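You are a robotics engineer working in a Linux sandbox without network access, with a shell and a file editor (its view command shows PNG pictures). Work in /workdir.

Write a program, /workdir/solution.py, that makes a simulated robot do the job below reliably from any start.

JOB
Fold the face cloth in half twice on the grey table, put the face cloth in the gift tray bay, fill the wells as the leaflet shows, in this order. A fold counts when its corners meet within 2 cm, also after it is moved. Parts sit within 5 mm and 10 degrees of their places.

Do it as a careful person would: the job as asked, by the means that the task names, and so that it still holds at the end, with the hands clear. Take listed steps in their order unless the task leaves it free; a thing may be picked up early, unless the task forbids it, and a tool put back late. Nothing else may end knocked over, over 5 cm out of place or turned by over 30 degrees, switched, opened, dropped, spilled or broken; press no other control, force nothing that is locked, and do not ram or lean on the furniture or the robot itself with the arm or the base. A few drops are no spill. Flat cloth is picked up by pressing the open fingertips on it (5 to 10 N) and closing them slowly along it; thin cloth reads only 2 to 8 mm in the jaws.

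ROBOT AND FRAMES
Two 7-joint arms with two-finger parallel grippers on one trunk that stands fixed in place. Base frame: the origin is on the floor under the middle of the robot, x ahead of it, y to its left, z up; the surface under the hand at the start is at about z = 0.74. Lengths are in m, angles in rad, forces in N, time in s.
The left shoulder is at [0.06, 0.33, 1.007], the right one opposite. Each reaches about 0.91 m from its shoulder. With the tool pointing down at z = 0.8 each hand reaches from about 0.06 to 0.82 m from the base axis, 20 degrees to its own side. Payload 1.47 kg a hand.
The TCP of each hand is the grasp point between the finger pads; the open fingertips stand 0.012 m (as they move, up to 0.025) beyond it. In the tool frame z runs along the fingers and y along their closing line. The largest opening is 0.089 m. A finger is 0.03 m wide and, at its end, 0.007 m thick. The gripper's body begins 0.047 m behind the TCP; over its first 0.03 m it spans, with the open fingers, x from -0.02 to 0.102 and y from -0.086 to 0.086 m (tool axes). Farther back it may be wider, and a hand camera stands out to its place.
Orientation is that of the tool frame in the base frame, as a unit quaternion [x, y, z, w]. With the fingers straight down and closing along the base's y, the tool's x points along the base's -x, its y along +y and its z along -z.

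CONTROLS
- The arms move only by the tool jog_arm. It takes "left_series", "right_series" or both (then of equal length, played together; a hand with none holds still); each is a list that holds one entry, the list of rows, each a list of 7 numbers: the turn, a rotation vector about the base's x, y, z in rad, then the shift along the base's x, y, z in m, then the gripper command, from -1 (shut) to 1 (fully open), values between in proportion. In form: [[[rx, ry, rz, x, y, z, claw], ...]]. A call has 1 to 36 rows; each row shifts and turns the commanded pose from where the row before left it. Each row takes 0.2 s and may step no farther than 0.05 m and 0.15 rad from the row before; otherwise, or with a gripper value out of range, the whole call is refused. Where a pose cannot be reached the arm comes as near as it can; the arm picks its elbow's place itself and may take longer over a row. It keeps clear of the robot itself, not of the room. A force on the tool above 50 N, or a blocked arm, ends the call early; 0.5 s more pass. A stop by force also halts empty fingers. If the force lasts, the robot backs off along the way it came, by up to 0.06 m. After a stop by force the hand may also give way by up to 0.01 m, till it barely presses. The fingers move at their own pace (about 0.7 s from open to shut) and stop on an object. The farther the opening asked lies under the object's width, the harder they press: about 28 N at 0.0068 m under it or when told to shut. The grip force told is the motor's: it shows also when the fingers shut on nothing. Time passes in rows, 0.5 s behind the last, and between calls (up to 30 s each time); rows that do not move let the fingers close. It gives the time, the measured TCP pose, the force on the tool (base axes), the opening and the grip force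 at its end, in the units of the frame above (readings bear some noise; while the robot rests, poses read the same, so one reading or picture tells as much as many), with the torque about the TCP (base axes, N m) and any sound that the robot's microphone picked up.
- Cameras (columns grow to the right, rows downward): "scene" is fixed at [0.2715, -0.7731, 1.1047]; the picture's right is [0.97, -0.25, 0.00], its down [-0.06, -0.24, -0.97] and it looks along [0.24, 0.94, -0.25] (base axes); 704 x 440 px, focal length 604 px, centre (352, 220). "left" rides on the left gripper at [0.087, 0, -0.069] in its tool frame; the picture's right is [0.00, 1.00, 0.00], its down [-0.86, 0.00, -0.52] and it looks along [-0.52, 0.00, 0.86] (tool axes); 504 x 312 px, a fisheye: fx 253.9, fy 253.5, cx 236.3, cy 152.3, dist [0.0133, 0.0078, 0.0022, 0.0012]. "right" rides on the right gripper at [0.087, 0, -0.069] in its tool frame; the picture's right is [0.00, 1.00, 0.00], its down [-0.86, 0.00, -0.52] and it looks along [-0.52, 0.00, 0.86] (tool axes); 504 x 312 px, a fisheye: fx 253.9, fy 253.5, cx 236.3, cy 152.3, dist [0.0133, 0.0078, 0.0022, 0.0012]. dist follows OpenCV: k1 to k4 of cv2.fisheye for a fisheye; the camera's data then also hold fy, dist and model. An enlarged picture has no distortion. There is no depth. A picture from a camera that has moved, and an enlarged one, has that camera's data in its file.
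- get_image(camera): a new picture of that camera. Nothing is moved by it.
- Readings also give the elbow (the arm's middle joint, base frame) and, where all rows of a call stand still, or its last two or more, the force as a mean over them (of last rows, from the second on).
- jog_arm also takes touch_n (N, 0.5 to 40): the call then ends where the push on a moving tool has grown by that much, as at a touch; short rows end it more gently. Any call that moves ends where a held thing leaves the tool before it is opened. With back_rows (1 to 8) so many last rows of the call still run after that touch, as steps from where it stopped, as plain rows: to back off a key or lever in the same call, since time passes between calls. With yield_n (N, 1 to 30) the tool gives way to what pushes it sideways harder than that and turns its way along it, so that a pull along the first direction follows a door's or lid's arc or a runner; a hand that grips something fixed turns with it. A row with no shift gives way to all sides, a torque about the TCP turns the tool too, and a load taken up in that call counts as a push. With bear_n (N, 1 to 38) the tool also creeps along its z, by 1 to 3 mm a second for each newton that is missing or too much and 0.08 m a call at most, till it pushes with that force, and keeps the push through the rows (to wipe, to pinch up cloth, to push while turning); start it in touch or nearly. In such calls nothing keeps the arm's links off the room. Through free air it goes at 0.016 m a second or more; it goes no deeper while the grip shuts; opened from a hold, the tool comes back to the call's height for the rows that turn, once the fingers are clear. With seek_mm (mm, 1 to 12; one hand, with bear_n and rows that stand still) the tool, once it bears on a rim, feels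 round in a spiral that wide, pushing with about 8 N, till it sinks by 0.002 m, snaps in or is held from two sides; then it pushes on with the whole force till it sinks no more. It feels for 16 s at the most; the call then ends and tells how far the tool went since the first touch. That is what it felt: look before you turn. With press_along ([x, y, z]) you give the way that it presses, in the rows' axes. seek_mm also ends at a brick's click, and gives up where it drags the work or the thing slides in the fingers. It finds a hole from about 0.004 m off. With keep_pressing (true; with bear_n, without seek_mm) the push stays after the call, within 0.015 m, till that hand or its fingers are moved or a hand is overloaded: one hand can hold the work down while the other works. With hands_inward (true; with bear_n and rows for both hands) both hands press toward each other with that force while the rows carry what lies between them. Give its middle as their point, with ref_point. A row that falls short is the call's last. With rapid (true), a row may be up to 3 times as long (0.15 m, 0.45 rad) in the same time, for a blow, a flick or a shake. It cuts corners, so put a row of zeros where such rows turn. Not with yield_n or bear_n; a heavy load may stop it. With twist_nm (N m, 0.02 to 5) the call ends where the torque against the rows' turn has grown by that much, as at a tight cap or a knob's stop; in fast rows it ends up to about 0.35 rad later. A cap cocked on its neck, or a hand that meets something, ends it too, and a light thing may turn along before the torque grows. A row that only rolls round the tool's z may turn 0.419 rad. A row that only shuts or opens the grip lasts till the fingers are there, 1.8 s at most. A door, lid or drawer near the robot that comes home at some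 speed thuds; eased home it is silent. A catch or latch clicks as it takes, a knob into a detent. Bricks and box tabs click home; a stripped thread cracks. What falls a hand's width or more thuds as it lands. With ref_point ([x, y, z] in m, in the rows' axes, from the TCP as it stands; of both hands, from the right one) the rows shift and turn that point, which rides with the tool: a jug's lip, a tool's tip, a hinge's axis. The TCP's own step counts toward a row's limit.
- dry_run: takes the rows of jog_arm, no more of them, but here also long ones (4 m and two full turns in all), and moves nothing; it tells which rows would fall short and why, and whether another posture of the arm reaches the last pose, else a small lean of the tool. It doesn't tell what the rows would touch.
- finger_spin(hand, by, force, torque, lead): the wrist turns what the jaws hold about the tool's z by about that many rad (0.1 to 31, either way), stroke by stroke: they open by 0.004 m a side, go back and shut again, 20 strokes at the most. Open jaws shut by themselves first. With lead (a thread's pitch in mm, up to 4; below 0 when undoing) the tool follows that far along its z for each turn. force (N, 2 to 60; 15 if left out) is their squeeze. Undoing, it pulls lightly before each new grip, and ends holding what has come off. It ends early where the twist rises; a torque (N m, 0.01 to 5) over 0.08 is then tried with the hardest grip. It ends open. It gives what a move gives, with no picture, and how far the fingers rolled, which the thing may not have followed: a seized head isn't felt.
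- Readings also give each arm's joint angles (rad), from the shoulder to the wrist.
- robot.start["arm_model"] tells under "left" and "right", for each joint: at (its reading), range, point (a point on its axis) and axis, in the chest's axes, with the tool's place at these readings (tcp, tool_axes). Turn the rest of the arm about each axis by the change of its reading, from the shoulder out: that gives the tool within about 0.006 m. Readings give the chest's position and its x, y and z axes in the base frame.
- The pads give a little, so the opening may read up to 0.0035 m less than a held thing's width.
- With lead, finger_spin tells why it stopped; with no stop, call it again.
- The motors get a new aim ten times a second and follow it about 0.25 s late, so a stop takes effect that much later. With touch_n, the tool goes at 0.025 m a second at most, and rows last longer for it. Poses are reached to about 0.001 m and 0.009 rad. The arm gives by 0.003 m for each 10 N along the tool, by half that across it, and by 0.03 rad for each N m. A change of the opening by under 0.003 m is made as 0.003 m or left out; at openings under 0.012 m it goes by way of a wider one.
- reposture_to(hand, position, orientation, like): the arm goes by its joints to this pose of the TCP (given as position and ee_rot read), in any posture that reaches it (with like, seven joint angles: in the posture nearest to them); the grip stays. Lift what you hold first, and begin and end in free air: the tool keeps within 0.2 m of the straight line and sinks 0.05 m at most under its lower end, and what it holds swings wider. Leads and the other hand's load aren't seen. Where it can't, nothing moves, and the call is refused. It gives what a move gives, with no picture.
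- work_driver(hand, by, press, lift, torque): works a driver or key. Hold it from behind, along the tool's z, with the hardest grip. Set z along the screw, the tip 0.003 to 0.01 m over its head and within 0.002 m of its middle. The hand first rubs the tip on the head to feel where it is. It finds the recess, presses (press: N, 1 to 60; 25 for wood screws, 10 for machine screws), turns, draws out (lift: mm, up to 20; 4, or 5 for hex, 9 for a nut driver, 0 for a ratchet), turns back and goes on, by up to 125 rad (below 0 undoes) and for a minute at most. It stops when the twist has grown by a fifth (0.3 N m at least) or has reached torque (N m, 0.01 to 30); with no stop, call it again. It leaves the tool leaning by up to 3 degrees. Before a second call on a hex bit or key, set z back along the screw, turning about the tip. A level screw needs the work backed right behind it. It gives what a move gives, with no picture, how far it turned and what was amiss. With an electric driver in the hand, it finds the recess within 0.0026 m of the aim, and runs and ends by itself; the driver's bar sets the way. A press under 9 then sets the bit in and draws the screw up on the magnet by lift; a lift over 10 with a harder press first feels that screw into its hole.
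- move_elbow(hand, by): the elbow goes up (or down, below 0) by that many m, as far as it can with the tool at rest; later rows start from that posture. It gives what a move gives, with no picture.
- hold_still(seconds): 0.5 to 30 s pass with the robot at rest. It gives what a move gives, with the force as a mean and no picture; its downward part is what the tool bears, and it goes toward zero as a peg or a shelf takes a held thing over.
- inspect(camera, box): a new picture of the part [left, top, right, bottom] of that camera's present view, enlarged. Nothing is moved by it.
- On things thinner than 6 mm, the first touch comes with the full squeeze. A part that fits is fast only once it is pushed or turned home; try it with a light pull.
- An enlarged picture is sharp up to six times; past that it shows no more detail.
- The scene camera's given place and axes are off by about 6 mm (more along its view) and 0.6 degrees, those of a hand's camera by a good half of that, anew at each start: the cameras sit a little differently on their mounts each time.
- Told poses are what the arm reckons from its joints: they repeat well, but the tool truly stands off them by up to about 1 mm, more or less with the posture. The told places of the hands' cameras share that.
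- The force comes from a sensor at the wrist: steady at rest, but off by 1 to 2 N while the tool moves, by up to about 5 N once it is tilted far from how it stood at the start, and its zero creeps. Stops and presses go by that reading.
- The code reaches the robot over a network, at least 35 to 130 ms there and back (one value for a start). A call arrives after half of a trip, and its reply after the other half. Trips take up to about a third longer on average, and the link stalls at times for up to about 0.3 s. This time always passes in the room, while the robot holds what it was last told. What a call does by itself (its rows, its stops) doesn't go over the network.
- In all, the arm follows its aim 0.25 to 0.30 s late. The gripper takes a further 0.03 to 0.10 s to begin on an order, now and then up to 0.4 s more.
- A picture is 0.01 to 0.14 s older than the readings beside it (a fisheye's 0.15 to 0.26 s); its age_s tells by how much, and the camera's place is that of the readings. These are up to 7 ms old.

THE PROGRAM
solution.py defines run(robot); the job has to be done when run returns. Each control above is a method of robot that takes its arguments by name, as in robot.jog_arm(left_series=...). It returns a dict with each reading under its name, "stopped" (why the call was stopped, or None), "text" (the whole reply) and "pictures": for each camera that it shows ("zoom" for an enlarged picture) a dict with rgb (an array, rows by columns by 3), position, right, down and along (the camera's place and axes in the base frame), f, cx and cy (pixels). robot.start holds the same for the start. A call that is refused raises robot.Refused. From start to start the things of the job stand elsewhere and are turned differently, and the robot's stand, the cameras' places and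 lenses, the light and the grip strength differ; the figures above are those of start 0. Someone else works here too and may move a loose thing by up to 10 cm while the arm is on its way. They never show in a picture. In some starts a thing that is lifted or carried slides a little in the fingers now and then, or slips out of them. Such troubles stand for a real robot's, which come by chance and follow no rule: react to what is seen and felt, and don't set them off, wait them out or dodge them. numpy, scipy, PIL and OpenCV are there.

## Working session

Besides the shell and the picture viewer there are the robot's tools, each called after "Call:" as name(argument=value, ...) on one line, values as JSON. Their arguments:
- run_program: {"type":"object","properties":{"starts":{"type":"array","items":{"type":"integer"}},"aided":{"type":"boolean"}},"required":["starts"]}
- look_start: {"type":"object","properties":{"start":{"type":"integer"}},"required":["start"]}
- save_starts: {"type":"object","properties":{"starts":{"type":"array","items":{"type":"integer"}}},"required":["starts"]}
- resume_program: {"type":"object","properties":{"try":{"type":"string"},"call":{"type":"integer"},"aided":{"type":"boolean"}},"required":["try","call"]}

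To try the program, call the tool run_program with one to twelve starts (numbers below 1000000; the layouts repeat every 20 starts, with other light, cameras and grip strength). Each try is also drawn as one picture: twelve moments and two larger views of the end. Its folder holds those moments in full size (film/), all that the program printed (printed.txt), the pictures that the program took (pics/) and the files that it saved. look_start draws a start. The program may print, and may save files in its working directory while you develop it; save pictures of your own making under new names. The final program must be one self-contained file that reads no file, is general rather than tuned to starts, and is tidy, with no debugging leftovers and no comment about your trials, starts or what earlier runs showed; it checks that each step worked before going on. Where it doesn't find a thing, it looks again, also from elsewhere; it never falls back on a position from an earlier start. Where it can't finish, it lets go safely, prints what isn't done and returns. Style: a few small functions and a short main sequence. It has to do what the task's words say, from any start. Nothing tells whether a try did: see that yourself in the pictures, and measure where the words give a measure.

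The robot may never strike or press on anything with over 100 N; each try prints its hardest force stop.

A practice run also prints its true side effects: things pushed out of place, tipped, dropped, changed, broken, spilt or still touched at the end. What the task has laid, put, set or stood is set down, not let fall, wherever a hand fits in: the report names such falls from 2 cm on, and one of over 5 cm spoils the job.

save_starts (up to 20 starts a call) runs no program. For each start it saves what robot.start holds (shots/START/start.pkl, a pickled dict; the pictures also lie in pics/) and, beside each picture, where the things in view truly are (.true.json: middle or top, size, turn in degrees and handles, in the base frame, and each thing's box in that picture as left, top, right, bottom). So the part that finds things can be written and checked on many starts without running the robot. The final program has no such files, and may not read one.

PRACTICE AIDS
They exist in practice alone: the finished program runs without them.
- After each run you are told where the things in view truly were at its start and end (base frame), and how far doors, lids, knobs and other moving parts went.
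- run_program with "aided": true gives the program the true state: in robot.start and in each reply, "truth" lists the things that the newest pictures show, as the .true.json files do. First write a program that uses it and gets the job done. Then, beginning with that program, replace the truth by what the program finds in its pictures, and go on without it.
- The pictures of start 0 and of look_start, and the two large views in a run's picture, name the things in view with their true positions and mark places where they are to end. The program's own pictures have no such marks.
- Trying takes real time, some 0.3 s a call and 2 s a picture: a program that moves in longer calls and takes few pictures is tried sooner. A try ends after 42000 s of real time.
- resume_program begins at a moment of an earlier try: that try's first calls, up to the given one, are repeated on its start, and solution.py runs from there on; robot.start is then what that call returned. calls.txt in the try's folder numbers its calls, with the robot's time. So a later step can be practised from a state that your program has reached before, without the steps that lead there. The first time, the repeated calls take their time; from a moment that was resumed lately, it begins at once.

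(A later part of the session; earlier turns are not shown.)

```bash
cd /workdir && cat src/e_parts.py src/e_stray.py | cut -c1-220
```

```text
# ---------------------------------------------------------------- moving the parts

def finger_points(turn, opening):
    """Points on the fingers, from the middle of their tips."""
    return [[x, side * (opening / 2 + out * (0.007 + 0.45 * up)), -up]
            for x in (-0.015, 0, 0.015) for side in (-1, 1) for out in (0, 1) for up in np.arange(0, 0.07, 0.015)] @ turn.T


def grip_point(shape, turn):
    """Where the fingertips take a part, from its foot: by its top, clear of the foam, and a soap by their lower corner."""
    slope = turn[2, 0]
    ahead = min(0.03 * slope, 0.009) if shape is SOAP else 0.006 * slope
    return at_height(ahead * unit(turn[:2, 0]), max(shape.height - 0.0135, FOAM - FLOOR + MM + 0.015 * slope))


def load_points(shape, turn):
    """Points on the fingers and on the rim of their part as low as it can slide in them, from the middle of its foot."""
    tips = grip_point(shape, turn)
    return np.r_[tips + finger_points(turn, shape.width), rims(shape.width / 2, 0)[:12] + (tips[2] - shape.height) * UP]


def best_facing(scene, part, lean, opening):
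    """The facing that reaches a part and leaves the fingers most room beside the other things; square to a soap's lobes."""
    def merit(facing):
        turn, shape = tool(facing, lean), SHAPES[part.kind]
        room = scene.room(at_height(part.at, TABLE) + grip_point(shape, turn) + finger_points(turn, opening))
        reached = in_reach("right", tips_at(part.at, TABLE + shape.height + 0.01, turn), turn)
        off_lobe = 0 if part.lobe is None else abs((facing - part.lobe + 15) % 30 - 15)
        return reached + 2 * min(room, 0.004) + min(room, 0.012) - 3e-5 * abs(facing) - 6e-4 * off_lobe
    return max(range(-70, 121, 5), key=merit)


def lobe_heading(picture, at):
    edge = border(picture, at, TABLE + SOAP.height, SOAP.width / 2 - 0.7 * MM)
    return None if edge is None else heading(np.clip(edge - np.median(edge), -0.7 * MM, 0.7 * MM) @ toward(12 * RAYS)) / 12


def top_near(picture, kind, near):
    """Where a picture from straight above shows the top of an upright part, close to a place; or None."""
    xy = grid(near, 0.045)
    if SHAPES[kind] is SOAP:
        seen = peaks(roundness([picture], xy, TABLE + SOAP.height, SOAP.top), xy, 0.3)
    else:
        seen = [part.at for part in find_parts([picture], xy, 0.3) if part.kind == kind]
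    return next((at for at in seen if dist(at, near) < 0.012), None)


def sight_part(scene, part, facing):
    """A part as it stands exactly, seen from straight above; None if it is not there."""
    shape = SHAPES[part.kind]
    top = TABLE + shape.height
    picture = scene.arms.look("right", at_height(part.at, top), facing, CLOSE, 0.06)
    at = top_near(picture, part.kind, part.at)
    if at is None:
        return None
    exact = circle(picture, at, top - 0.012 * (shape is VIAL), shape.width / 2 - 0.7 * MM * (shape is SOAP))
    at = at if exact is None else exact
    return Part(part.kind, at, lobe_heading(picture, at) if shape is SOAP else None)


def holds(arms, shape):
    return 0.55 * shape.width < arms.width("right") < shape.width + 0.004


def pick(scene, part, lean):
    """Takes a part with the right hand. Gives the place of its foot in the tool frame, or None."""
    arms, shape = scene.arms, SHAPES[part.kind]
    opening = arms.asked["right"] = shape.width + 0.014
    scene.parts = [p for p in scene.parts if p is not part]
    part = sight_part(scene, part, best_facing(scene, part, lean, opening))
    if part is None:
        return None
    at, turn = part.at, tool(best_facing(scene, part, lean, opening), lean)
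    grasp = at_height(at, TABLE) + grip_point(shape, turn) - turn[:, 2] * tip_length(shape.width)
    above = Via(at_height(grasp[:2], TABLE + 0.125), turn)
    arms.travel(right=above)
    arms.move({"right": [Via(grasp + 0.024 * UP), Via()]})
    if not arms.move({"right": [Via(grasp, turn)]}, touch_n=4):
        arms.move({"right": [Via(grasp, turn, 0.0), Via()]})
        if holds(arms, shape):
            tcp, turn = arms.pose("right")
            return (at_height(at, TABLE) - tcp) @ turn * [1, 0, 1]
    arms.move({"right": [Via(opening=opening), above]})
    scene.lost = at
    return None


def foot_at(foot, xy, z, turn):
    return Via(at_height(xy, z) - turn @ foot, turn)


def foot_place(arms, foot):
    tcp, turn = arms.pose("right")
    return tcp + turn @ foot


def low_route(scene, points, start, end):
    """The lowest way for a load past all else, off the cloth and the brink; `points` are on the load and the fingers, a set for each step."""
    share = np.linspace(0, 1, len(points))[:, None]
    routes = []
    for bend in np.arange(-0.1, 0.11, 0.02):
        for skew in (0.6, 1, 1.7):
            line = start + share * (end - start) + bend * np.sin(np.pi * share ** skew) * toward(heading(end - start) + 90)
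            tops = [np.where(beside < 0.008, top, TABLE) for beside, top in scene.obstacles(line[:, None] + points[..., :2])]
            z = maximum_filter1d((np.max(tops, 0) - points[..., 2]).max(1), 3) + 0.003
            risky = (line[1:-1, 0] < scene.edge + 0.05) | (scene.off_cloth(line[1:-1]) < 0.015)
            cost = dist(line[1:], line[:-1]) @ (z[1:] - TABLE + 0.02) + 0.0015 * risky.sum()
            routes.append((cost, np.c_[line, z]))
    return min(routes, key=lambda route: route[0])[1]


def follow(scene, shape, foot, way):
    """Moves the held part along a way. Tells whether it is still held; if not, notes where it was lost."""
    arms, end = scene.arms, way[-1]
    stopped = arms.move({"right": [*way, Via()]}, step=0.03)
    if not stopped and not arms.arrived("right", end):
        arms.travel(right=Via(end.tcp + 0.08 * UP, end.turn))
        stopped = arms.move({"right": [end, Via()]}, step=0.03)
    if stopped or not holds(arms, shape):
        print("A carried part slipped out or met something.")
        scene.lost = foot_place(arms, foot)[:2]
        return False
    return True


def turns_to(arms, turn, count):
    return [tool(*angles) for angles in np.linspace(facing_and_lean(arms.pose("right")[1]), facing_and_lean(turn), count)]


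def carry(scene, shape, foot, xy, turn):
    """Brings the held part low over xy, where a slip does least harm. Tells whether it is still held."""
    start = foot_place(scene.arms, foot)[:2]
    turns = turns_to(scene.arms, turn, 5 + int(dist(start, xy) / 0.022))
    route = low_route(scene, np.array([load_points(shape, t) for t in turns]), start, xy)
    return follow(scene, shape, foot, [foot_at(foot, place[:2], place[2], t) for place, t in zip([route[0], *route], [turns[0], *turns])])


def let_go(arms, shape):
    tcp, _ = arms.pose("right")
    arms.move({"right": [Via(opening=shape.width + 0.007), Via(), Via(at_height(tcp[:2], TABLE + 0.12))]})


def free_spot(scene, kind, near, lean, zone=None):
    """A roomy place for a part, out of a zone and not far from `near`; and the facing with which to set it down there."""
    xy = grid((scene.edge + 0.1, scene.tray[1] + 0.17), (0.065, 0.26))[::4, ::4].reshape(-1, 2)
    room = np.min([beside for beside, _ in scene.obstacles(xy)], 0)
    usable = (dist(xy, SHOULDER["right"][:2]) < 0.68 + 0.004 * lean) & (zone is None or zone(xy, SHAPES[kind]) > 0.006)
    spot = xy[(usable + np.minimum(room, 0.045) - 0.03 * dist(xy, near)).argmax()]
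    return spot, best_facing(scene, Part(kind, spot), lean, SHAPES[kind].width + 0.007)


def set_down(scene, kind, foot, zone=None):
    """Stands the held part on a free spot of the table. Tells whether it got there."""
    arms, shape = scene.arms, SHAPES[kind]
    lean = facing_and_lean(arms.pose("right")[1])[1]
    xy, facing = free_spot(scene, kind, foot_place(arms, foot)[:2], lean, zone)
    arrived = carry(scene, shape, foot, xy, tool(facing, lean))
    if arrived:
        arms.move({"right": [foot_at(foot, xy, TABLE - 0.006, tool(facing, lean))]}, touch_n=3)
        scene.parts.append(Part(kind, xy))
    let_go(arms, shape)
    return arrived


def in_way(scene, zone):
    """The parts within a zone. A zone is a function that tells how far out of it a shape stands at some places."""
    return [part for part in scene.parts if zone(part.at, SHAPES[part.kind]) < 0]


def clear_away(scene, zone):
    """Moves the parts out of a zone. Tells whether all went well."""
    for part in sorted(in_way(scene, zone), key=lambda part: part.at[1]):
        foot = pick(scene, part, max(10, least_lean("right", part.at, TABLE + 0.03, outward("right", part.at))))
        if foot is None or not set_down(scene, part.kind, foot, zone):
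            return False
    return True


def sight_well(scene, well, facing):
    """Where an empty well lies exactly, after bringing the tray's place up to date; None if it is not seen there."""
    picture = scene.arms.look("right", at_height(on_tray(scene.tray, well.at), FOAM), facing, CLOSE, 0.13)
    tray = find_tray(picture, scene.tray, 0.025, scene.filled)
    if tray is None:
        return None
    scene.tray = tray
    return circle(picture, on_tray(tray, well.at), *well_circle(well, False))


def lower(arms, foot, xy, turn):
    """Lowers the held part over a place on the tray till it rests. Gives the height of its foot."""
    over = foot_at(foot, xy, FOAM + 0.016, turn)
    arms.move({"right": [Via(at_height(arms.pose("right")[0][:2], over.tcp[2])), over, Via()]}, step=0.02)
    tcp, turn = arms.pose("right")
    over = tcp + at_height(xy - foot_place(arms, foot)[:2], -0.002)
    arms.move({"right": [Via(over, turn), Via(over - (FOAM + 0.016 - FLOOR) * UP)]}, touch_n=3)
    if foot_place(arms, foot)[2] > FLOOR + 0.004:
        arms.move({"right": [Via()] * 4}, bear_n=5, press_along=[0, 0, -1])
    return foot_place(arms, foot)[2]


def insert(arms, shape, foot, xy, turn):
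    """Tries the held part on a well's middle and round it, till it sinks below where it meets the rim. Tells whether it is in."""
    rim = FOAM
    for shift in (0, *0.003 * toward(np.array([0, 180, 60, 240, 120, 300])), 0):
        height = lower(arms, foot, xy + shift, turn)
        rim = max(rim, height)
        if height < rim - 0.007 or not holds(arms, shape):
            return holds(arms, shape)
    return False


def press_home(scene, well):
    """Presses on the part in a well with the shut fingertips. Tells whether its top is at the height of a seated one."""
    arms, xy, top = scene.arms, on_tray(scene.tray, well.at), FLOOR - TABLE + well.shape.height
    turn = reaching("right", xy, 0.1, scene.facing())
    above, seated = (fingers_at(xy, height, turn, 0.0) for height in (0.1, top))
    arms.travel(right=above)
    arms.move({"right": [Via(seated.tcp + 0.016 * UP), Via()]})
    arms.move({"right": [Via(seated.tcp - 0.008 * UP, turn)]}, touch_n=3)
    if arms.pose("right")[0][2] > seated.tcp[2] + 0.003:
        arms.move({"right": [Via()] * 4}, bear_n=8, press_along=[0, 0, -1])
    excess = arms.pose("right")[0][2] - seated.tcp[2]
    arms.move({"right": [above]})
    arms.asked["right"] = well.shape.width + 0.014
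    return -0.005 < excess < 0.003


def fill(scene, well):
    """One attempt to bring a part into its well. Tells whether it is in."""
    arms, facing = scene.arms, scene.facing()
    parts = [p for p in scene.parts if p.kind == well.kind]
    xy = sight_well(scene, well, facing) if parts else None
    if xy is None:
        return False
    part = min(parts, key=lambda p: dist(p.at, xy))
    lean = max(least_lean("right", xy, FLOOR + 0.03, facing),
               least_lean("right", part.at, TABLE + 0.03, outward("right", part.at)))
    foot = pick(scene, part, lean)
    if foot is None:
        return False
    scene.lost = xy
    arrived = carry(scene, well.shape, foot, xy, tool(facing, lean))
    inside = arrived and insert(arms, well.shape, foot, xy, tool(facing, lean))
    if arrived and not inside and holds(arms, well.shape):
        set_down(scene, well.kind, foot)
    else:
        let_go(arms, well.shape)
    if inside and press_home(scene, well):
        scene.filled.append(well)
    return well in scene.filled


# ---------------------------------------------------------------- seeing a part that fell

Stray = namedtuple("Stray", "kind middle axis")  # the axis runs from the foot to the top


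def kind_map(picture, kind, known):
    """Per pixel: the colour's logarithm, and whether it is that of such a part's body (nan on known parts) and of its cap."""
    hue, saturation, brightness = cv2.split(cv2.cvtColor(np.nan_to_num(picture["rgb"]), cv2.COLOR_RGB2HSV))
    table = np.percentile(brightness[saturation < 0.2], 65)
    body = (saturation < 0.2) & (brightness > min(1.2 * table, (table + 255) / 2))
    if kind == "vial":
        body = 0.7 * body + (is_brown(hue, saturation, brightness) & (saturation > 0.6))
    elif kind != "balm":
        body = is_soap(kind, hue, saturation)
    others = [at_height(at, (TABLE + top) / 2) + rims(radius + 2 * MM, top - TABLE) for at, radius, top in known]
    body = without(dict(picture, rgb=body[..., None]), others)["rgb"]
    cap = np.clip(2 - 3 * brightness / table, 0, 1) * (saturation < 0.4) if kind == "vial" else body
    layers = np.dstack([np.log(picture["rgb"] + 10), body, cap]).astype(np.float32)
    layers[np.isnan(picture["rgb"][..., 0])] = np.nan
    return dict(picture, rgb=layers)


def read(picture, points):
    """What a picture holds at points in space; nan outside it."""
    uv, (rows, columns) = np.rint(pixels(picture, points)).astype(int), picture["rgb"].shape[:2]
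    inside = (uv >= 0).all(-1) & (uv < [columns, rows]).all(-1)
    return np.where(inside[..., None], picture["rgb"][uv[..., 1] % rows, uv[..., 0] % columns], np.nan)


def likeness(maps, shape, middles, axes, slack):
    """For many poses of a part, how well (up to 1) its outline and colours agree with the pictures."""
    levels = np.r_[np.tile(np.linspace(0.05, 0.95, 8), 2), np.zeros(5), np.ones(5)][:, None]
    arc = np.radians([30, 60, 90, 120, 150])
    around = np.r_[np.zeros(8), np.full(8, np.pi), -arc, arc][:, None]
    radii, scores = np.where(levels < 0.76, shape.width / 2, shape.top), []
    for picture in maps:
        sight = middles - picture["position"]
        side = unit(np.cross(axes, sight))
        outer = np.cross(side, axes) * -np.sign((axes * sight).sum(-1, keepdims=True))
        spokes = np.cos(around) * side[:, None] + np.sin(around) * outer[:, None]
        core, inner, beyond = (read(picture, middles[:, None] + (levels - 0.5) * (shape.height + 2 * grown) * axes[:, None]
                                    + (radii + grown) * spokes) for grown in (-6 * MM, -slack, slack))
        colour = np.where(levels[:, 0] < 0.76, core[..., 3], core[..., 4]) * (1 - 0.7 * np.nan_to_num(beyond[..., 3]))
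        edge = dist(inner[..., :3], beyond[..., :3])
        scores.append(np.nan_to_num(colour * (edge + 0.05) / (edge + 0.3), nan=0.2).mean(1))
    return np.mean(scores, 0)


def half_height(shape, axes):
    """How far a part reaches below its middle."""
    return abs(axes[..., 2]) * shape.height / 2 + dist(axes[..., :2], 0) * shape.width / 2


def fit_stray(pictures, kind, xy, known):
    """The pose of a part that lies anyhow at one of some places, off the `known` parts; and how well it fits."""
    shape, maps, chance = SHAPES[kind], [kind_map(picture, kind, known) for picture in pictures], np.random.default_rng(0)
    middles = np.vstack([at_height(xy, TABLE + z) for z in np.arange(0.009, 0.07, 0.005)])
    shown = np.array([read(picture, middles)[:, 3] for picture in maps])
    middles = middles[((shown > 0).sum(0) >= 2) & ~(shown == 0).any(0)]
    if not len(middles):
        return None, 0
    middles, axes = chance.choice(middles, 3000), chance.normal(size=(3000, 3))
    for spread in np.geomspace(0.5, 0.02, 14):
        axes = unit(axes)
        middles[:, 2] = np.maximum(middles[:, 2], TABLE + half_height(shape, axes))
        scores = likeness(maps, shape, middles, axes, (1 + 5 * spread) * MM)
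        best = np.argsort(-scores)[:100]
        stray = Stray(kind, middles[best[0]], axes[best[0]])
        middles, axes = (np.tile(kept[best], (12, 1)) + np.r_[np.zeros((100, 3)), chance.normal(0, size * spread, (1100, 3))]
                         for kept, size in ((middles, 0.014), (axes, 0.8)))
        axes[-200:] *= -1
    return stray, scores.max()


def sight_stray(scene, kind, spot):
    """A part near a spot that is not among the known ones, and how well it shows. It may stand on the foam or the cloth."""
    pictures, shape, known = scene.all_round(spot), SHAPES[kind], scene.standing()
    xy = grid(spot, 0.1)[::3, ::3].reshape(-1, 2)
    stray, score = fit_stray(pictures, kind, xy[xy[:, 0] < scene.tray[0] + 0.125], known)
    if shape is not SOAP and score > 0.55 and stray.axis[2] < 0.9:
        return stray, score
    for ground in [TABLE + 0.022] if shape is SOAP else [TABLE, FOAM]:
        for part in find_parts(pictures, grid(spot, 0.11), ground=ground):
            new = all(dist(part.at, at) > 0.012 for at, _, _ in known)
            if part.kind == kind and new and (shape is not SOAP or scene.off_cloth(part.at) < 0.01):
                return Stray(kind, at_height(part.at, ground + shape.height / 2), UP), 1
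    return stray, score


def find_stray(scene, kind, near):
    """Looks for a part that is astray round a place, then further and further from it. None if there is none in reach."""
    scene.arms.asked["right"] = OPEN
    spots = [np.array([x, scene.tray[1] + y]) for x in scene.edge + np.array([0.08, 0.22, 0.36]) for y in np.arange(-0.16, 0.5, 0.16)]
    for spot in filter(in_range, [near, *sorted(spots, key=lambda spot: dist(spot, near))]):
        stray, score = sight_stray(scene, kind, spot)
        if score > 0.35 and dist(stray.middle[:2], spot) > 0.06 and in_range(stray.middle):
            stray, score = sight_stray(scene, kind, stray.middle[:2])
        if score > (0.53 if SHAPES[kind] is SOAP else 0.45) and in_range(stray.middle):
            return stray
    return None


def shows_boss(picture, xy):
    """Whether the soap at a place shows the raised middle of its top side."""
    return roundness([picture], grid(xy, 0.03), TABLE + SOAP.height, 0.0075)[26:35, 26:35].max() > 0.25


def cap_side(picture, middle, axis):
    """1 if a lying balm's cap lies toward `axis`, else -1: the cap's edge shows as a thin dark line."""
    strip = grid((0, 0), (0.024, 0.005))
    light = colours(picture, middle[:2] + strip[..., :1] * axis[:2] + strip[..., 1:] * toward(heading(axis) + 90), TABLE + BALM.width)
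    line = np.median(cv2.morphologyEx(light.mean(2), cv2.MORPH_BLACKHAT, np.ones((5, 1))), 1)
    return 1 if line[-12:-3].max() > line[3:12].max() else -1


def settled(scene, stray):
    """The exact pose of a part that stands or lies on the bare table; None if it leans or rests on something."""
    shape = SHAPES[stray.kind]
    axis = UP * np.sign(stray.axis[2]) if abs(stray.axis[2]) > 0.7 else unit(stray.axis * [1, 1, 0])
    middle = at_height(stray.middle[:2], TABLE + half_height(shape, axis))
    if off_tray(scene.tray, middle[:2]) < shape.width / 2 or axis @ stray.axis < 0.85 or stray.middle[2] > middle[2] + 0.01:
        return None
    picture = scene.arms.look("right", middle + half_height(shape, axis) * UP, 20, 0.17, 0.05)
    if shape is SOAP and axis[2]:
        if circle(picture, middle[:2], TABLE + shape.height, shape.width / 2 - 0.7 * MM) is None:
            return None
        axis = UP if shows_boss(picture, middle[:2]) else -UP
    elif shape is BALM:
        axis = UP if axis[2] else axis * cap_side(picture, middle, axis)
    if shape is not SOAP and axis[2] > 0 and top_near(picture, stray.kind, middle[:2]) is None:
        return None
    return Stray(stray.kind, middle, axis)


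# ---------------------------------------------------------------- putting a fallen part right

TURNING_LEANS = np.linspace(-30, 60, 7)


def turning_points(facing):
    """The low points that hand, camera and part sweep in tipping the part over, from its place on the table."""
    body = [[x, y, -back] for x in np.arange(-0.03, 0.12, 0.028) for y in np.arange(-0.07, 0.08, 0.02)
            for back in np.arange(0.07, 0.18, 0.025) if x < 0.04 or abs(y) < 0.04]
    turns = [tool(facing, lean) for lean in TURNING_LEANS]
    part = [rims(0.012, length, tool(facing)[:, 0]) for length in (0, 0.04, 0.08)]
    points = np.vstack([np.r_[finger_points(turn, 0.055), body @ turn.T] for turn in turns] + part)
    return points[points[:, 2] < 0.07] + 0.012 * UP


def turning_reach(xy, facing):
    turns = [tool(facing, lean) for lean in TURNING_LEANS[[0, -1]]]
    return all(in_reach("right", tips_at(xy, TABLE, turn), turn, 0.02) for turn in turns)


def turning_facing(scene, stray):
    """A facing with which a part can be tipped over where it lies, or None."""
    xy = stray.middle[:2]
    facings = (90, 75, 105) if stray.axis[2] else [heading(stray.axis) % 180]
    return next((facing for facing in facings if abs(facing - 90) < 40 and xy[0] > scene.edge + 0.04 and turning_reach(xy, facing)
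                 and scene.room(at_height(xy, TABLE) + turning_points(facing)) > 0.004), None)


def turning_place(scene):
    """The place for tipping a part over with the fewest others in the way, and the zone that has to be clear for it."""
    points = turning_points(90)
    swept = {shape.height: KDTree(points[points[:, 2] < shape.height + 0.01, :2]) for shape in SHAPES.values()}

    def zone(place):
        return lambda xy, shape: swept[shape.height].query(xy - place)[0] - shape.width / 2 - 0.012

    places = grid((scene.edge + 0.085, scene.tray[1] + 0.05), (0.025, 0.12))[::12, ::12].reshape(-1, 2)
    place = min(places, key=lambda at: len(in_way(scene, zone(at))) + 9 * (not turning_reach(at, 90)) - at[0])
    return place, zone(place)


def reach_down(arms, shape, tips, turn, play=0.018):
    """Brings the open fingers round a part with their tips at a point, or as low as they get."""
    opening, grasp = shape.width + play, tips - turn[:, 2] * tip_length(shape.width)
    arms.travel(right=Via(at_height(grasp[:2], TABLE + 0.14), turn, opening))
    arms.move({"right": [Via(at_height(grasp[:2], max(grasp[2] + 0.04, TABLE + 0.1)), turn), Via()]})
    if arms.move({"right": [Via(grasp, turn)]}, touch_n=3):
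        arms.move({"right": [Via(arms.pose("right")[0] + (MM + tip_length(shape.width) - tip_length(opening)) * UP)]})


def grip(arms, shape, middle):
    """Closes the fingers on a part. Gives its middle in the tool frame, or None."""
    arms.move({"right": [Via(opening=0.0), Via()]})
    tcp, turn = arms.pose("right")
    return (middle - tcp) @ turn * [1, 0, 1] if holds(arms, shape) else None


def best_hold(scene, stray, chance):
    """The fingertips' place, the turn and the play with which a part is best taken across its axis; not always the same."""
    shape, upright = SHAPES[stray.kind], abs(stray.axis[2]) > 0.75
    depth = 0.003 if shape is SOAP else 0.0 if upright else shape.width / 2 + 0.003

    def hold(facing, shift, play):
        turn = tool(facing, min(least_lean("right", stray.middle[:2], TABLE + 0.03, facing), 30))
        turn = within_reach("right", Via(tips_at(stray.middle[:2], TABLE + 0.02, turn), turn), stray.middle).turn
        tips = stray.middle + shift * stray.axis + 0.015 * turn[2, 0] * at_height(toward(facing), 1)
        room = scene.room(tips + finger_points(turn, shape.width + play))
        merit = min(room, 0.006, play / 3) - 0.1 * abs(shift) - 0.02 * turn[2, 2] - 2e-5 * abs(facing - 40) + 0.002 * chance.random()
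        return merit, tips - depth * UP, turn, play

    facings = range(-70, 121, 10) if upright else [f for f in heading(stray.axis) + np.arange(-360, 361, 180) if -70 < f < 130]
    shifts = (0,) if upright or shape is SOAP else np.arange(-0.035, 0.036 if shape is BALM else 0.011, 0.005)
    return max((hold(*choice) for choice in product(facings, shifts, (0.01, 0.018))), key=lambda way: way[0])[1:]


def move_aside(scene, stray, chance, place=None):
    """Takes a part as it lies and lays it on the turning place, or else on a free spot. Gives where it is let go."""
    arms, shape = scene.arms, SHAPES[stray.kind]
    tips, turn, play = best_hold(scene, stray, chance)
    facing, lean = facing_and_lean(turn)
    if shape is not SOAP:
        slope = np.degrees(np.arctan2(stray.axis[2], stray.axis[:2] @ toward(facing)))
        lean = np.clip(lean - ((slope + 45) % 90 - 45), -20, 50)
    xy, facing = free_spot(scene, stray.kind, stray.middle[:2], lean) if place is None else (place, 90)
    reach_down(arms, shape, tips, turn, play)
    middle = grip(arms, shape, stray.middle)
    if middle is not None:
        turns = turns_to(arms, tool(facing, lean), 8 + int(dist(xy, stray.middle[:2]) / 0.022))
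        load = np.r_[finger_points(turn, shape.width) + tips - stray.middle, rims(shape.width / 2, shape.height, stray.axis)] @ turn
        route = low_route(scene, np.array([load @ t.T for t in turns]), stray.middle[:2], xy)
        way = [foot_at(middle, at[:2], at[2] + 0.012, t) for at, t in zip(route, turns)]
        if follow(scene, shape, middle, [Via(arms.pose("right")[0] + 0.02 * UP)] + way):
            arms.move({"right": [foot_at(middle, xy, TABLE, turns[-1])]}, touch_n=3)
    let_go(arms, shape)
    return stray.middle[:2] if middle is None else foot_place(arms, middle)[:2]


def tip_over(scene, stray, facing):
    """Stands a part up by quarter turns about the closing line. Between two of them it rests within the loose fingers."""
    arms, shape, xy = scene.arms, SHAPES[stray.kind], stray.middle[:2]
    way = 1 if stray.axis[2] or stray.axis[:2] @ toward(facing) > 0 else -1
    turns, ahead = [tool(facing, lean) for lean in TURNING_LEANS[::way]], way * at_height(toward(facing), 0)
    heights = [half_height(shape, axis) for axis in ((-UP, ahead, UP) if stray.axis[2] else (ahead, UP))]
    for stroke, (before, after) in enumerate(zip(heights, heights[1:])):
        below, behind = np.minimum(np.array([before, after]) - 0.002 - 0.015 * abs(np.array(turns)[[0, -1], 2, 0]), 0.01)
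        tips = at_height(xy, TABLE + before - below) - behind * ahead
        if stroke == 0:
            reach_down(arms, shape, tips, turns[0])
        else:
            back = [Via(tips_at(tips[:2], TABLE + 0.003, turn, shape.width), turn) for turn in turns[::-1]]
            arms.move({"right": [Via(opening=shape.width + 0.008), Via(), *back, Via()]})
        middle = grip(arms, shape, at_height(xy, TABLE + before))
        if middle is None:
            break
        arc = [foot_at(middle, xy, TABLE + 0.007 + before * np.cos(angle) + after * np.sin(angle), turn)
               for angle, turn in zip(np.linspace(0, np.pi / 2, len(turns)), turns)]
        if not follow(scene, shape, middle, arc):
            break
        arms.move({"right": [Via(arc[-1].tcp - 0.012 * UP, arc[-1].turn)]}, touch_n=2)
    let_go(arms, shape)


def stand_up(scene, kind, near):
    """Finds a part that is astray and takes the step that is due, till it stands upright on the table."""
    chance = np.random.default_rng(int(scene.arms.now["time"]))
    for _ in range(8):
        stray = find_stray(scene, kind, near)
        if stray is None:
            return
        near, level = stray.middle[:2], settled(scene, stray)
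        facing, (place, zone) = level and turning_facing(scene, level), turning_place(scene)
        if level and level.axis[2] > 0:
            return scene.parts.append(Part(kind, level.middle[:2]))
        if facing:
            tip_over(scene, level, facing)
        elif not level and abs(stray.axis[2]) > 0.75:
            near = move_aside(scene, stray, chance)
        elif not in_way(scene, zone):
            near = move_aside(scene, level or stray, chance, place)
        else:
            scene.fallen = [stray]
            cleared, scene.fallen = clear_away(scene, zone), []
            if not cleared:
                return


def tidy_up(scene):
    """Looks at everything afresh, and at parts in new places closely. Parts astray are found and stood on the table."""
    known = scene.parts
    scene.note_tray()
    scene.note_wells()
    scene.note_parts(scene.overview())
    for part in scene.parts:
        if all(part.kind != old.kind or dist(part.at, old.at) > 0.012 for old in known):
            level = settled(scene, Stray(part.kind, at_height(part.at, TABLE), UP))
            if level is None or level.axis[2] < 0:
                scene.parts, scene.lost = [p for p in scene.parts if p is not part], part.at
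    for kind in scene.missing():
        print(f"A part does not stand on the table ({kind}); looking for it.")
        unseen = [old.at for old in known if old.kind == kind and all(dist(old.at, p.at) > 0.012 for p in scene.parts)]
        stand_up(scene, kind, [*unseen, scene.lost][0])
```

```bash
cd /workdir; cat judge.py; cat j048.py; ls runs; ls runs/* | head -40
```

```text
import numpy as np
W=[(.06,-.122),(0,-.122),(-.06,-.122),(.06,-.177),(0,-.177),(-.06,-.177)]; V=[(.034,-.2262),(.074,-.2262)]; B=[(-.076,-.2262),(-.04,-.2262),(-.004,-.2262)]
def judge(s,bay,mid,corners,parts):
    c=np.array(corners).reshape(4,2); p=np.array(parts).reshape(11,2)-bay
    sp=np.linalg.norm(c[:,None]-c[None],axis=2).max()
    e=[np.linalg.norm(p[i]-np.array(W[i])*1000) for i in range(6)]+[np.linalg.norm(p[6:8]-np.array(v)*1000,axis=1).min() for v in V]+[np.linalg.norm(p[8:]-np.array(v)*1000,axis=1).min() for v in B]
    print(s,'corners %.1f mm'%sp,'top-bottom',c[1]-c[0],'cloth off bay middle %.0f'%np.linalg.norm(np.subtract(mid,bay)),'worst part %.1f mm'%max(e),'OK' if sp<20 and max(e)<5 else 'FAIL')
from judge import judge
judge(252,(626,-9),(629,-6),[692,55,691,58,689,70,684,64],[686,-131,626,-131,567,-131,686,-186,628,-187,567,-186,660,-236,701,-235,623,-235,587,-236,551,-237])
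judge(253,(626,41),(628,44),[690,101,688,110,691,120,688,111],[687,-81,627,-80,567,-81,686,-136,627,-136,568,-136,660,-184,701,-186,622,-186,550,-187,586,-186])
judge(274,(626,-59),(626,-58),[688,7,691,1,685,15,685,12],[687,-181,625,-181,567,-181,687,-236,625,-237,566,-236,659,-285,700,-284,551,-286,622,-287,586,-284])
judge(255,(627,41),(628,43),[691,105,691,102,691,117,690,111],[687,-80,628,-81,567,-81,688,-136,628,-136,566,-136,662,-184,701,-185,588,-186,552,-185,624,-185])
judge(256,(578,92),(576,93),[639,154,637,152,640,167,639,159],[639,-30,578,-30,518,-31,639,-86,580,-86,520,-87,612,-134,652,-135,575,-135,539,-136,503,-136])
judge(257,(627,41),(629,43),[693,101,690,107,692,118,688,111],[688,-80,629,-80,567,-81,687,-135,628,-135,568,-136,661,-184,702,-185,588,-185,625,-186,552,-186])
judge(260,(628,91),(627,94),[690,158,688,152,691,166,686,165],[689,-31,629,-31,568,-32,689,-86,628,-87,568,-87,662,-134,701,-134,551,-135,624,-137,588,-135])
judge(261,(727,-9),(729,-10),[792,51,790,55,789,67,783,60],[788,-131,728,-131,668,-132,788,-187,729,-186,667,-187,802,-235,762,-235,723,-236,689,-235,651,-237])
judge(264,(576,-59),(575,-56),[639,8,634,4,636,18,635,15],[637,-182,577,-181,515,-182,637,-236,577,-237,517,-237,611,-285,650,-285,536,-286,500,-287,573,-286])
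judge(270,(577,-9),(574,-1),[635,69,635,55,637,69,631,75],[637,-131,578,-132,518,-132,637,-186,577,-187,518,-187,610,-234,652,-236,574,-236,537,-235,502,-236])
002_start0
003_start0
004_start0
004_start20
004_start40
004_start60
005_start0
005_start100
005_start120
005_start140
005_start20
005_start40
005_start60
005_start80
006_start0
006_start100
006_start20
006_start40
006_start60
006_start80
007_start0
007_start100
007_start20
007_start40
007_start60
007_start80
008_start0
008_start1
008_start20
008_start27
008_start45
008_start52
008_start63
008_start76
009_start52
010_start52
011_start52
012_start52
013_start10
013_start11
013_start13
013_start14
013_start17
013_start19
013_start2
013_start3
013_start4
013_start5
013_start8
014_start0
014_start1
014_start12
014_start6
014_start7
014_start9
015_start0
015_start1
015_start11
015_start12
015_start14
015_start19
015_start3
015_start4
015_start5
015_start6
015_start8
015_start9
016_start0
016_start1
016_start10
016_start11
016_start12
016_start16
016_start19
016_start3
016_start4
016_start5
016_start7
016_start8
017_start1
017_start10
017_start11
017_start12
017_start16
017_start19
017_start3
017_start5
017_start6
017_start7
017_start8
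017_start9
018_start21
018_start23
018_start25
018_start26
018_start28
018_start29
018_start30
018_start31
018_start32
018_start36
018_start39
018_start47
019_start41
019_start43
019_start45
019_start46
019_start48
019_start49
019_start50
019_start51
019_start52
019_start56
019_start59
019_start67
020_start1
020_start16
020_start4
021_start61
021_start63
021_start65
021_start66
021_start68
021_start69
021_start70
021_start71
021_start72
021_start79
021_start87
021_start96
022_start81
022_start83
022_start84
022_start85
022_start86
022_start88
022_start90
022_start91
022_start92
022_start93
022_start95
022_start99
023_start101
023_start103
023_start104
023_start105
023_start106
023_start108
023_start109
023_start110
023_start111
023_start114
023_start116
023_start117
024_start106
024_start141
024_start144
024_start145
024_start147
024_start150
024_start152
024_start155
024_start156
024_start158
024_start6
024_start9
025_start141
025_start145
026_start161
026_start163
026_start165
026_start166
026_start167
026_start168
026_start169
026_start170
026_start172
026_start174
026_start176
026_start194
027_start161
028_start14
028_start181
028_start183
028_start187
028_start190
028_start191
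028_start196
028_start198
028_start34
028_start54
028_start74
028_start94
029_start114
029_start120
029_start122
029_start124
029_start131
029_start133
029_start134
029_start135
029_start137
029_start138
029_start154
029_start168
030_start120
030_start122
030_start124
030_start131
030_start135
030_start137
030_start138
030_start161
030_start163
030_start166
030_start167
030_start168
031_start200
031_start201
031_start202
031_start203
031_start204
031_start205
031_start206
031_start207
031_start208
031_start209
031_start210
031_start214
032_start1
032_start180
032_start182
032_start185
032_start188
032_start23
032_start25
032_start26
032_start3
032_start45
032_start5
032_start6
033_start141
033_start143
033_start146
033_start147
033_start150
033_start152
033_start156
033_start159
033_start174
033_start54
033_start74
033_start94
034_start0
034_start1
034_start12
034_start15
034_start16
034_start18
034_start6
034_start7
034_start9
035_start211
035_start212
035_start213
035_start215
035_start216
035_start217
035_start218
035_start219
035_start220
035_start221
035_start222
035_start223
036_start224
036_start225
036_start226
036_start227
036_start228
036_start229
036_start230
036_start231
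036_start232
036_start233
036_start234
036_start254
037_start226
038_start212
038_start216
038_start220
038_start223
038_start224
038_start225
038_start228
038_start229
038_start230
038_start231
038_start232
038_start233
039_start229
040_start229
041_start204
041_start212
041_start216
041_start222
041_start223
041_start224
041_start225
041_start226
041_start229
041_start230
041_start231
041_start233
042_start200
042_start201
042_start207
042_start214
042_start219
042_start223
042_start224
042_start225
042_start226
042_start228
042_start229
042_start230
043_start240
043_start241
043_start242
043_start243
043_start244
043_start245
043_start246
043_start247
043_start248
043_start249
043_start250
043_start251
044_start250
045_start250
046_start5
046_start6
047_start10
047_start11
048_start252
048_start253
048_start255
048_start256
048_start257
048_start258
048_start259
048_start260
048_start261
048_start264
048_start270
048_start274
runs/002_start0:
calls.txt
film.png
pics
printed.txt
solution.py

runs/003_start0:
calls.txt
film.png
printed.txt
solution.py

runs/004_start0:
calls.txt
film.png
log.txt
printed.txt
solution.py
timing.txt
top_0.pkl
top_1.pkl
top_2.pkl
top_3.pkl
top_4.pkl

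runs/004_start20:
calls.txt
film.png
log.txt
printed.txt
solution.py
timing.txt
top_0.pkl
top_1.pkl
top_2.pkl
top_3.pkl
top_4.pkl

runs/004_start40:
```

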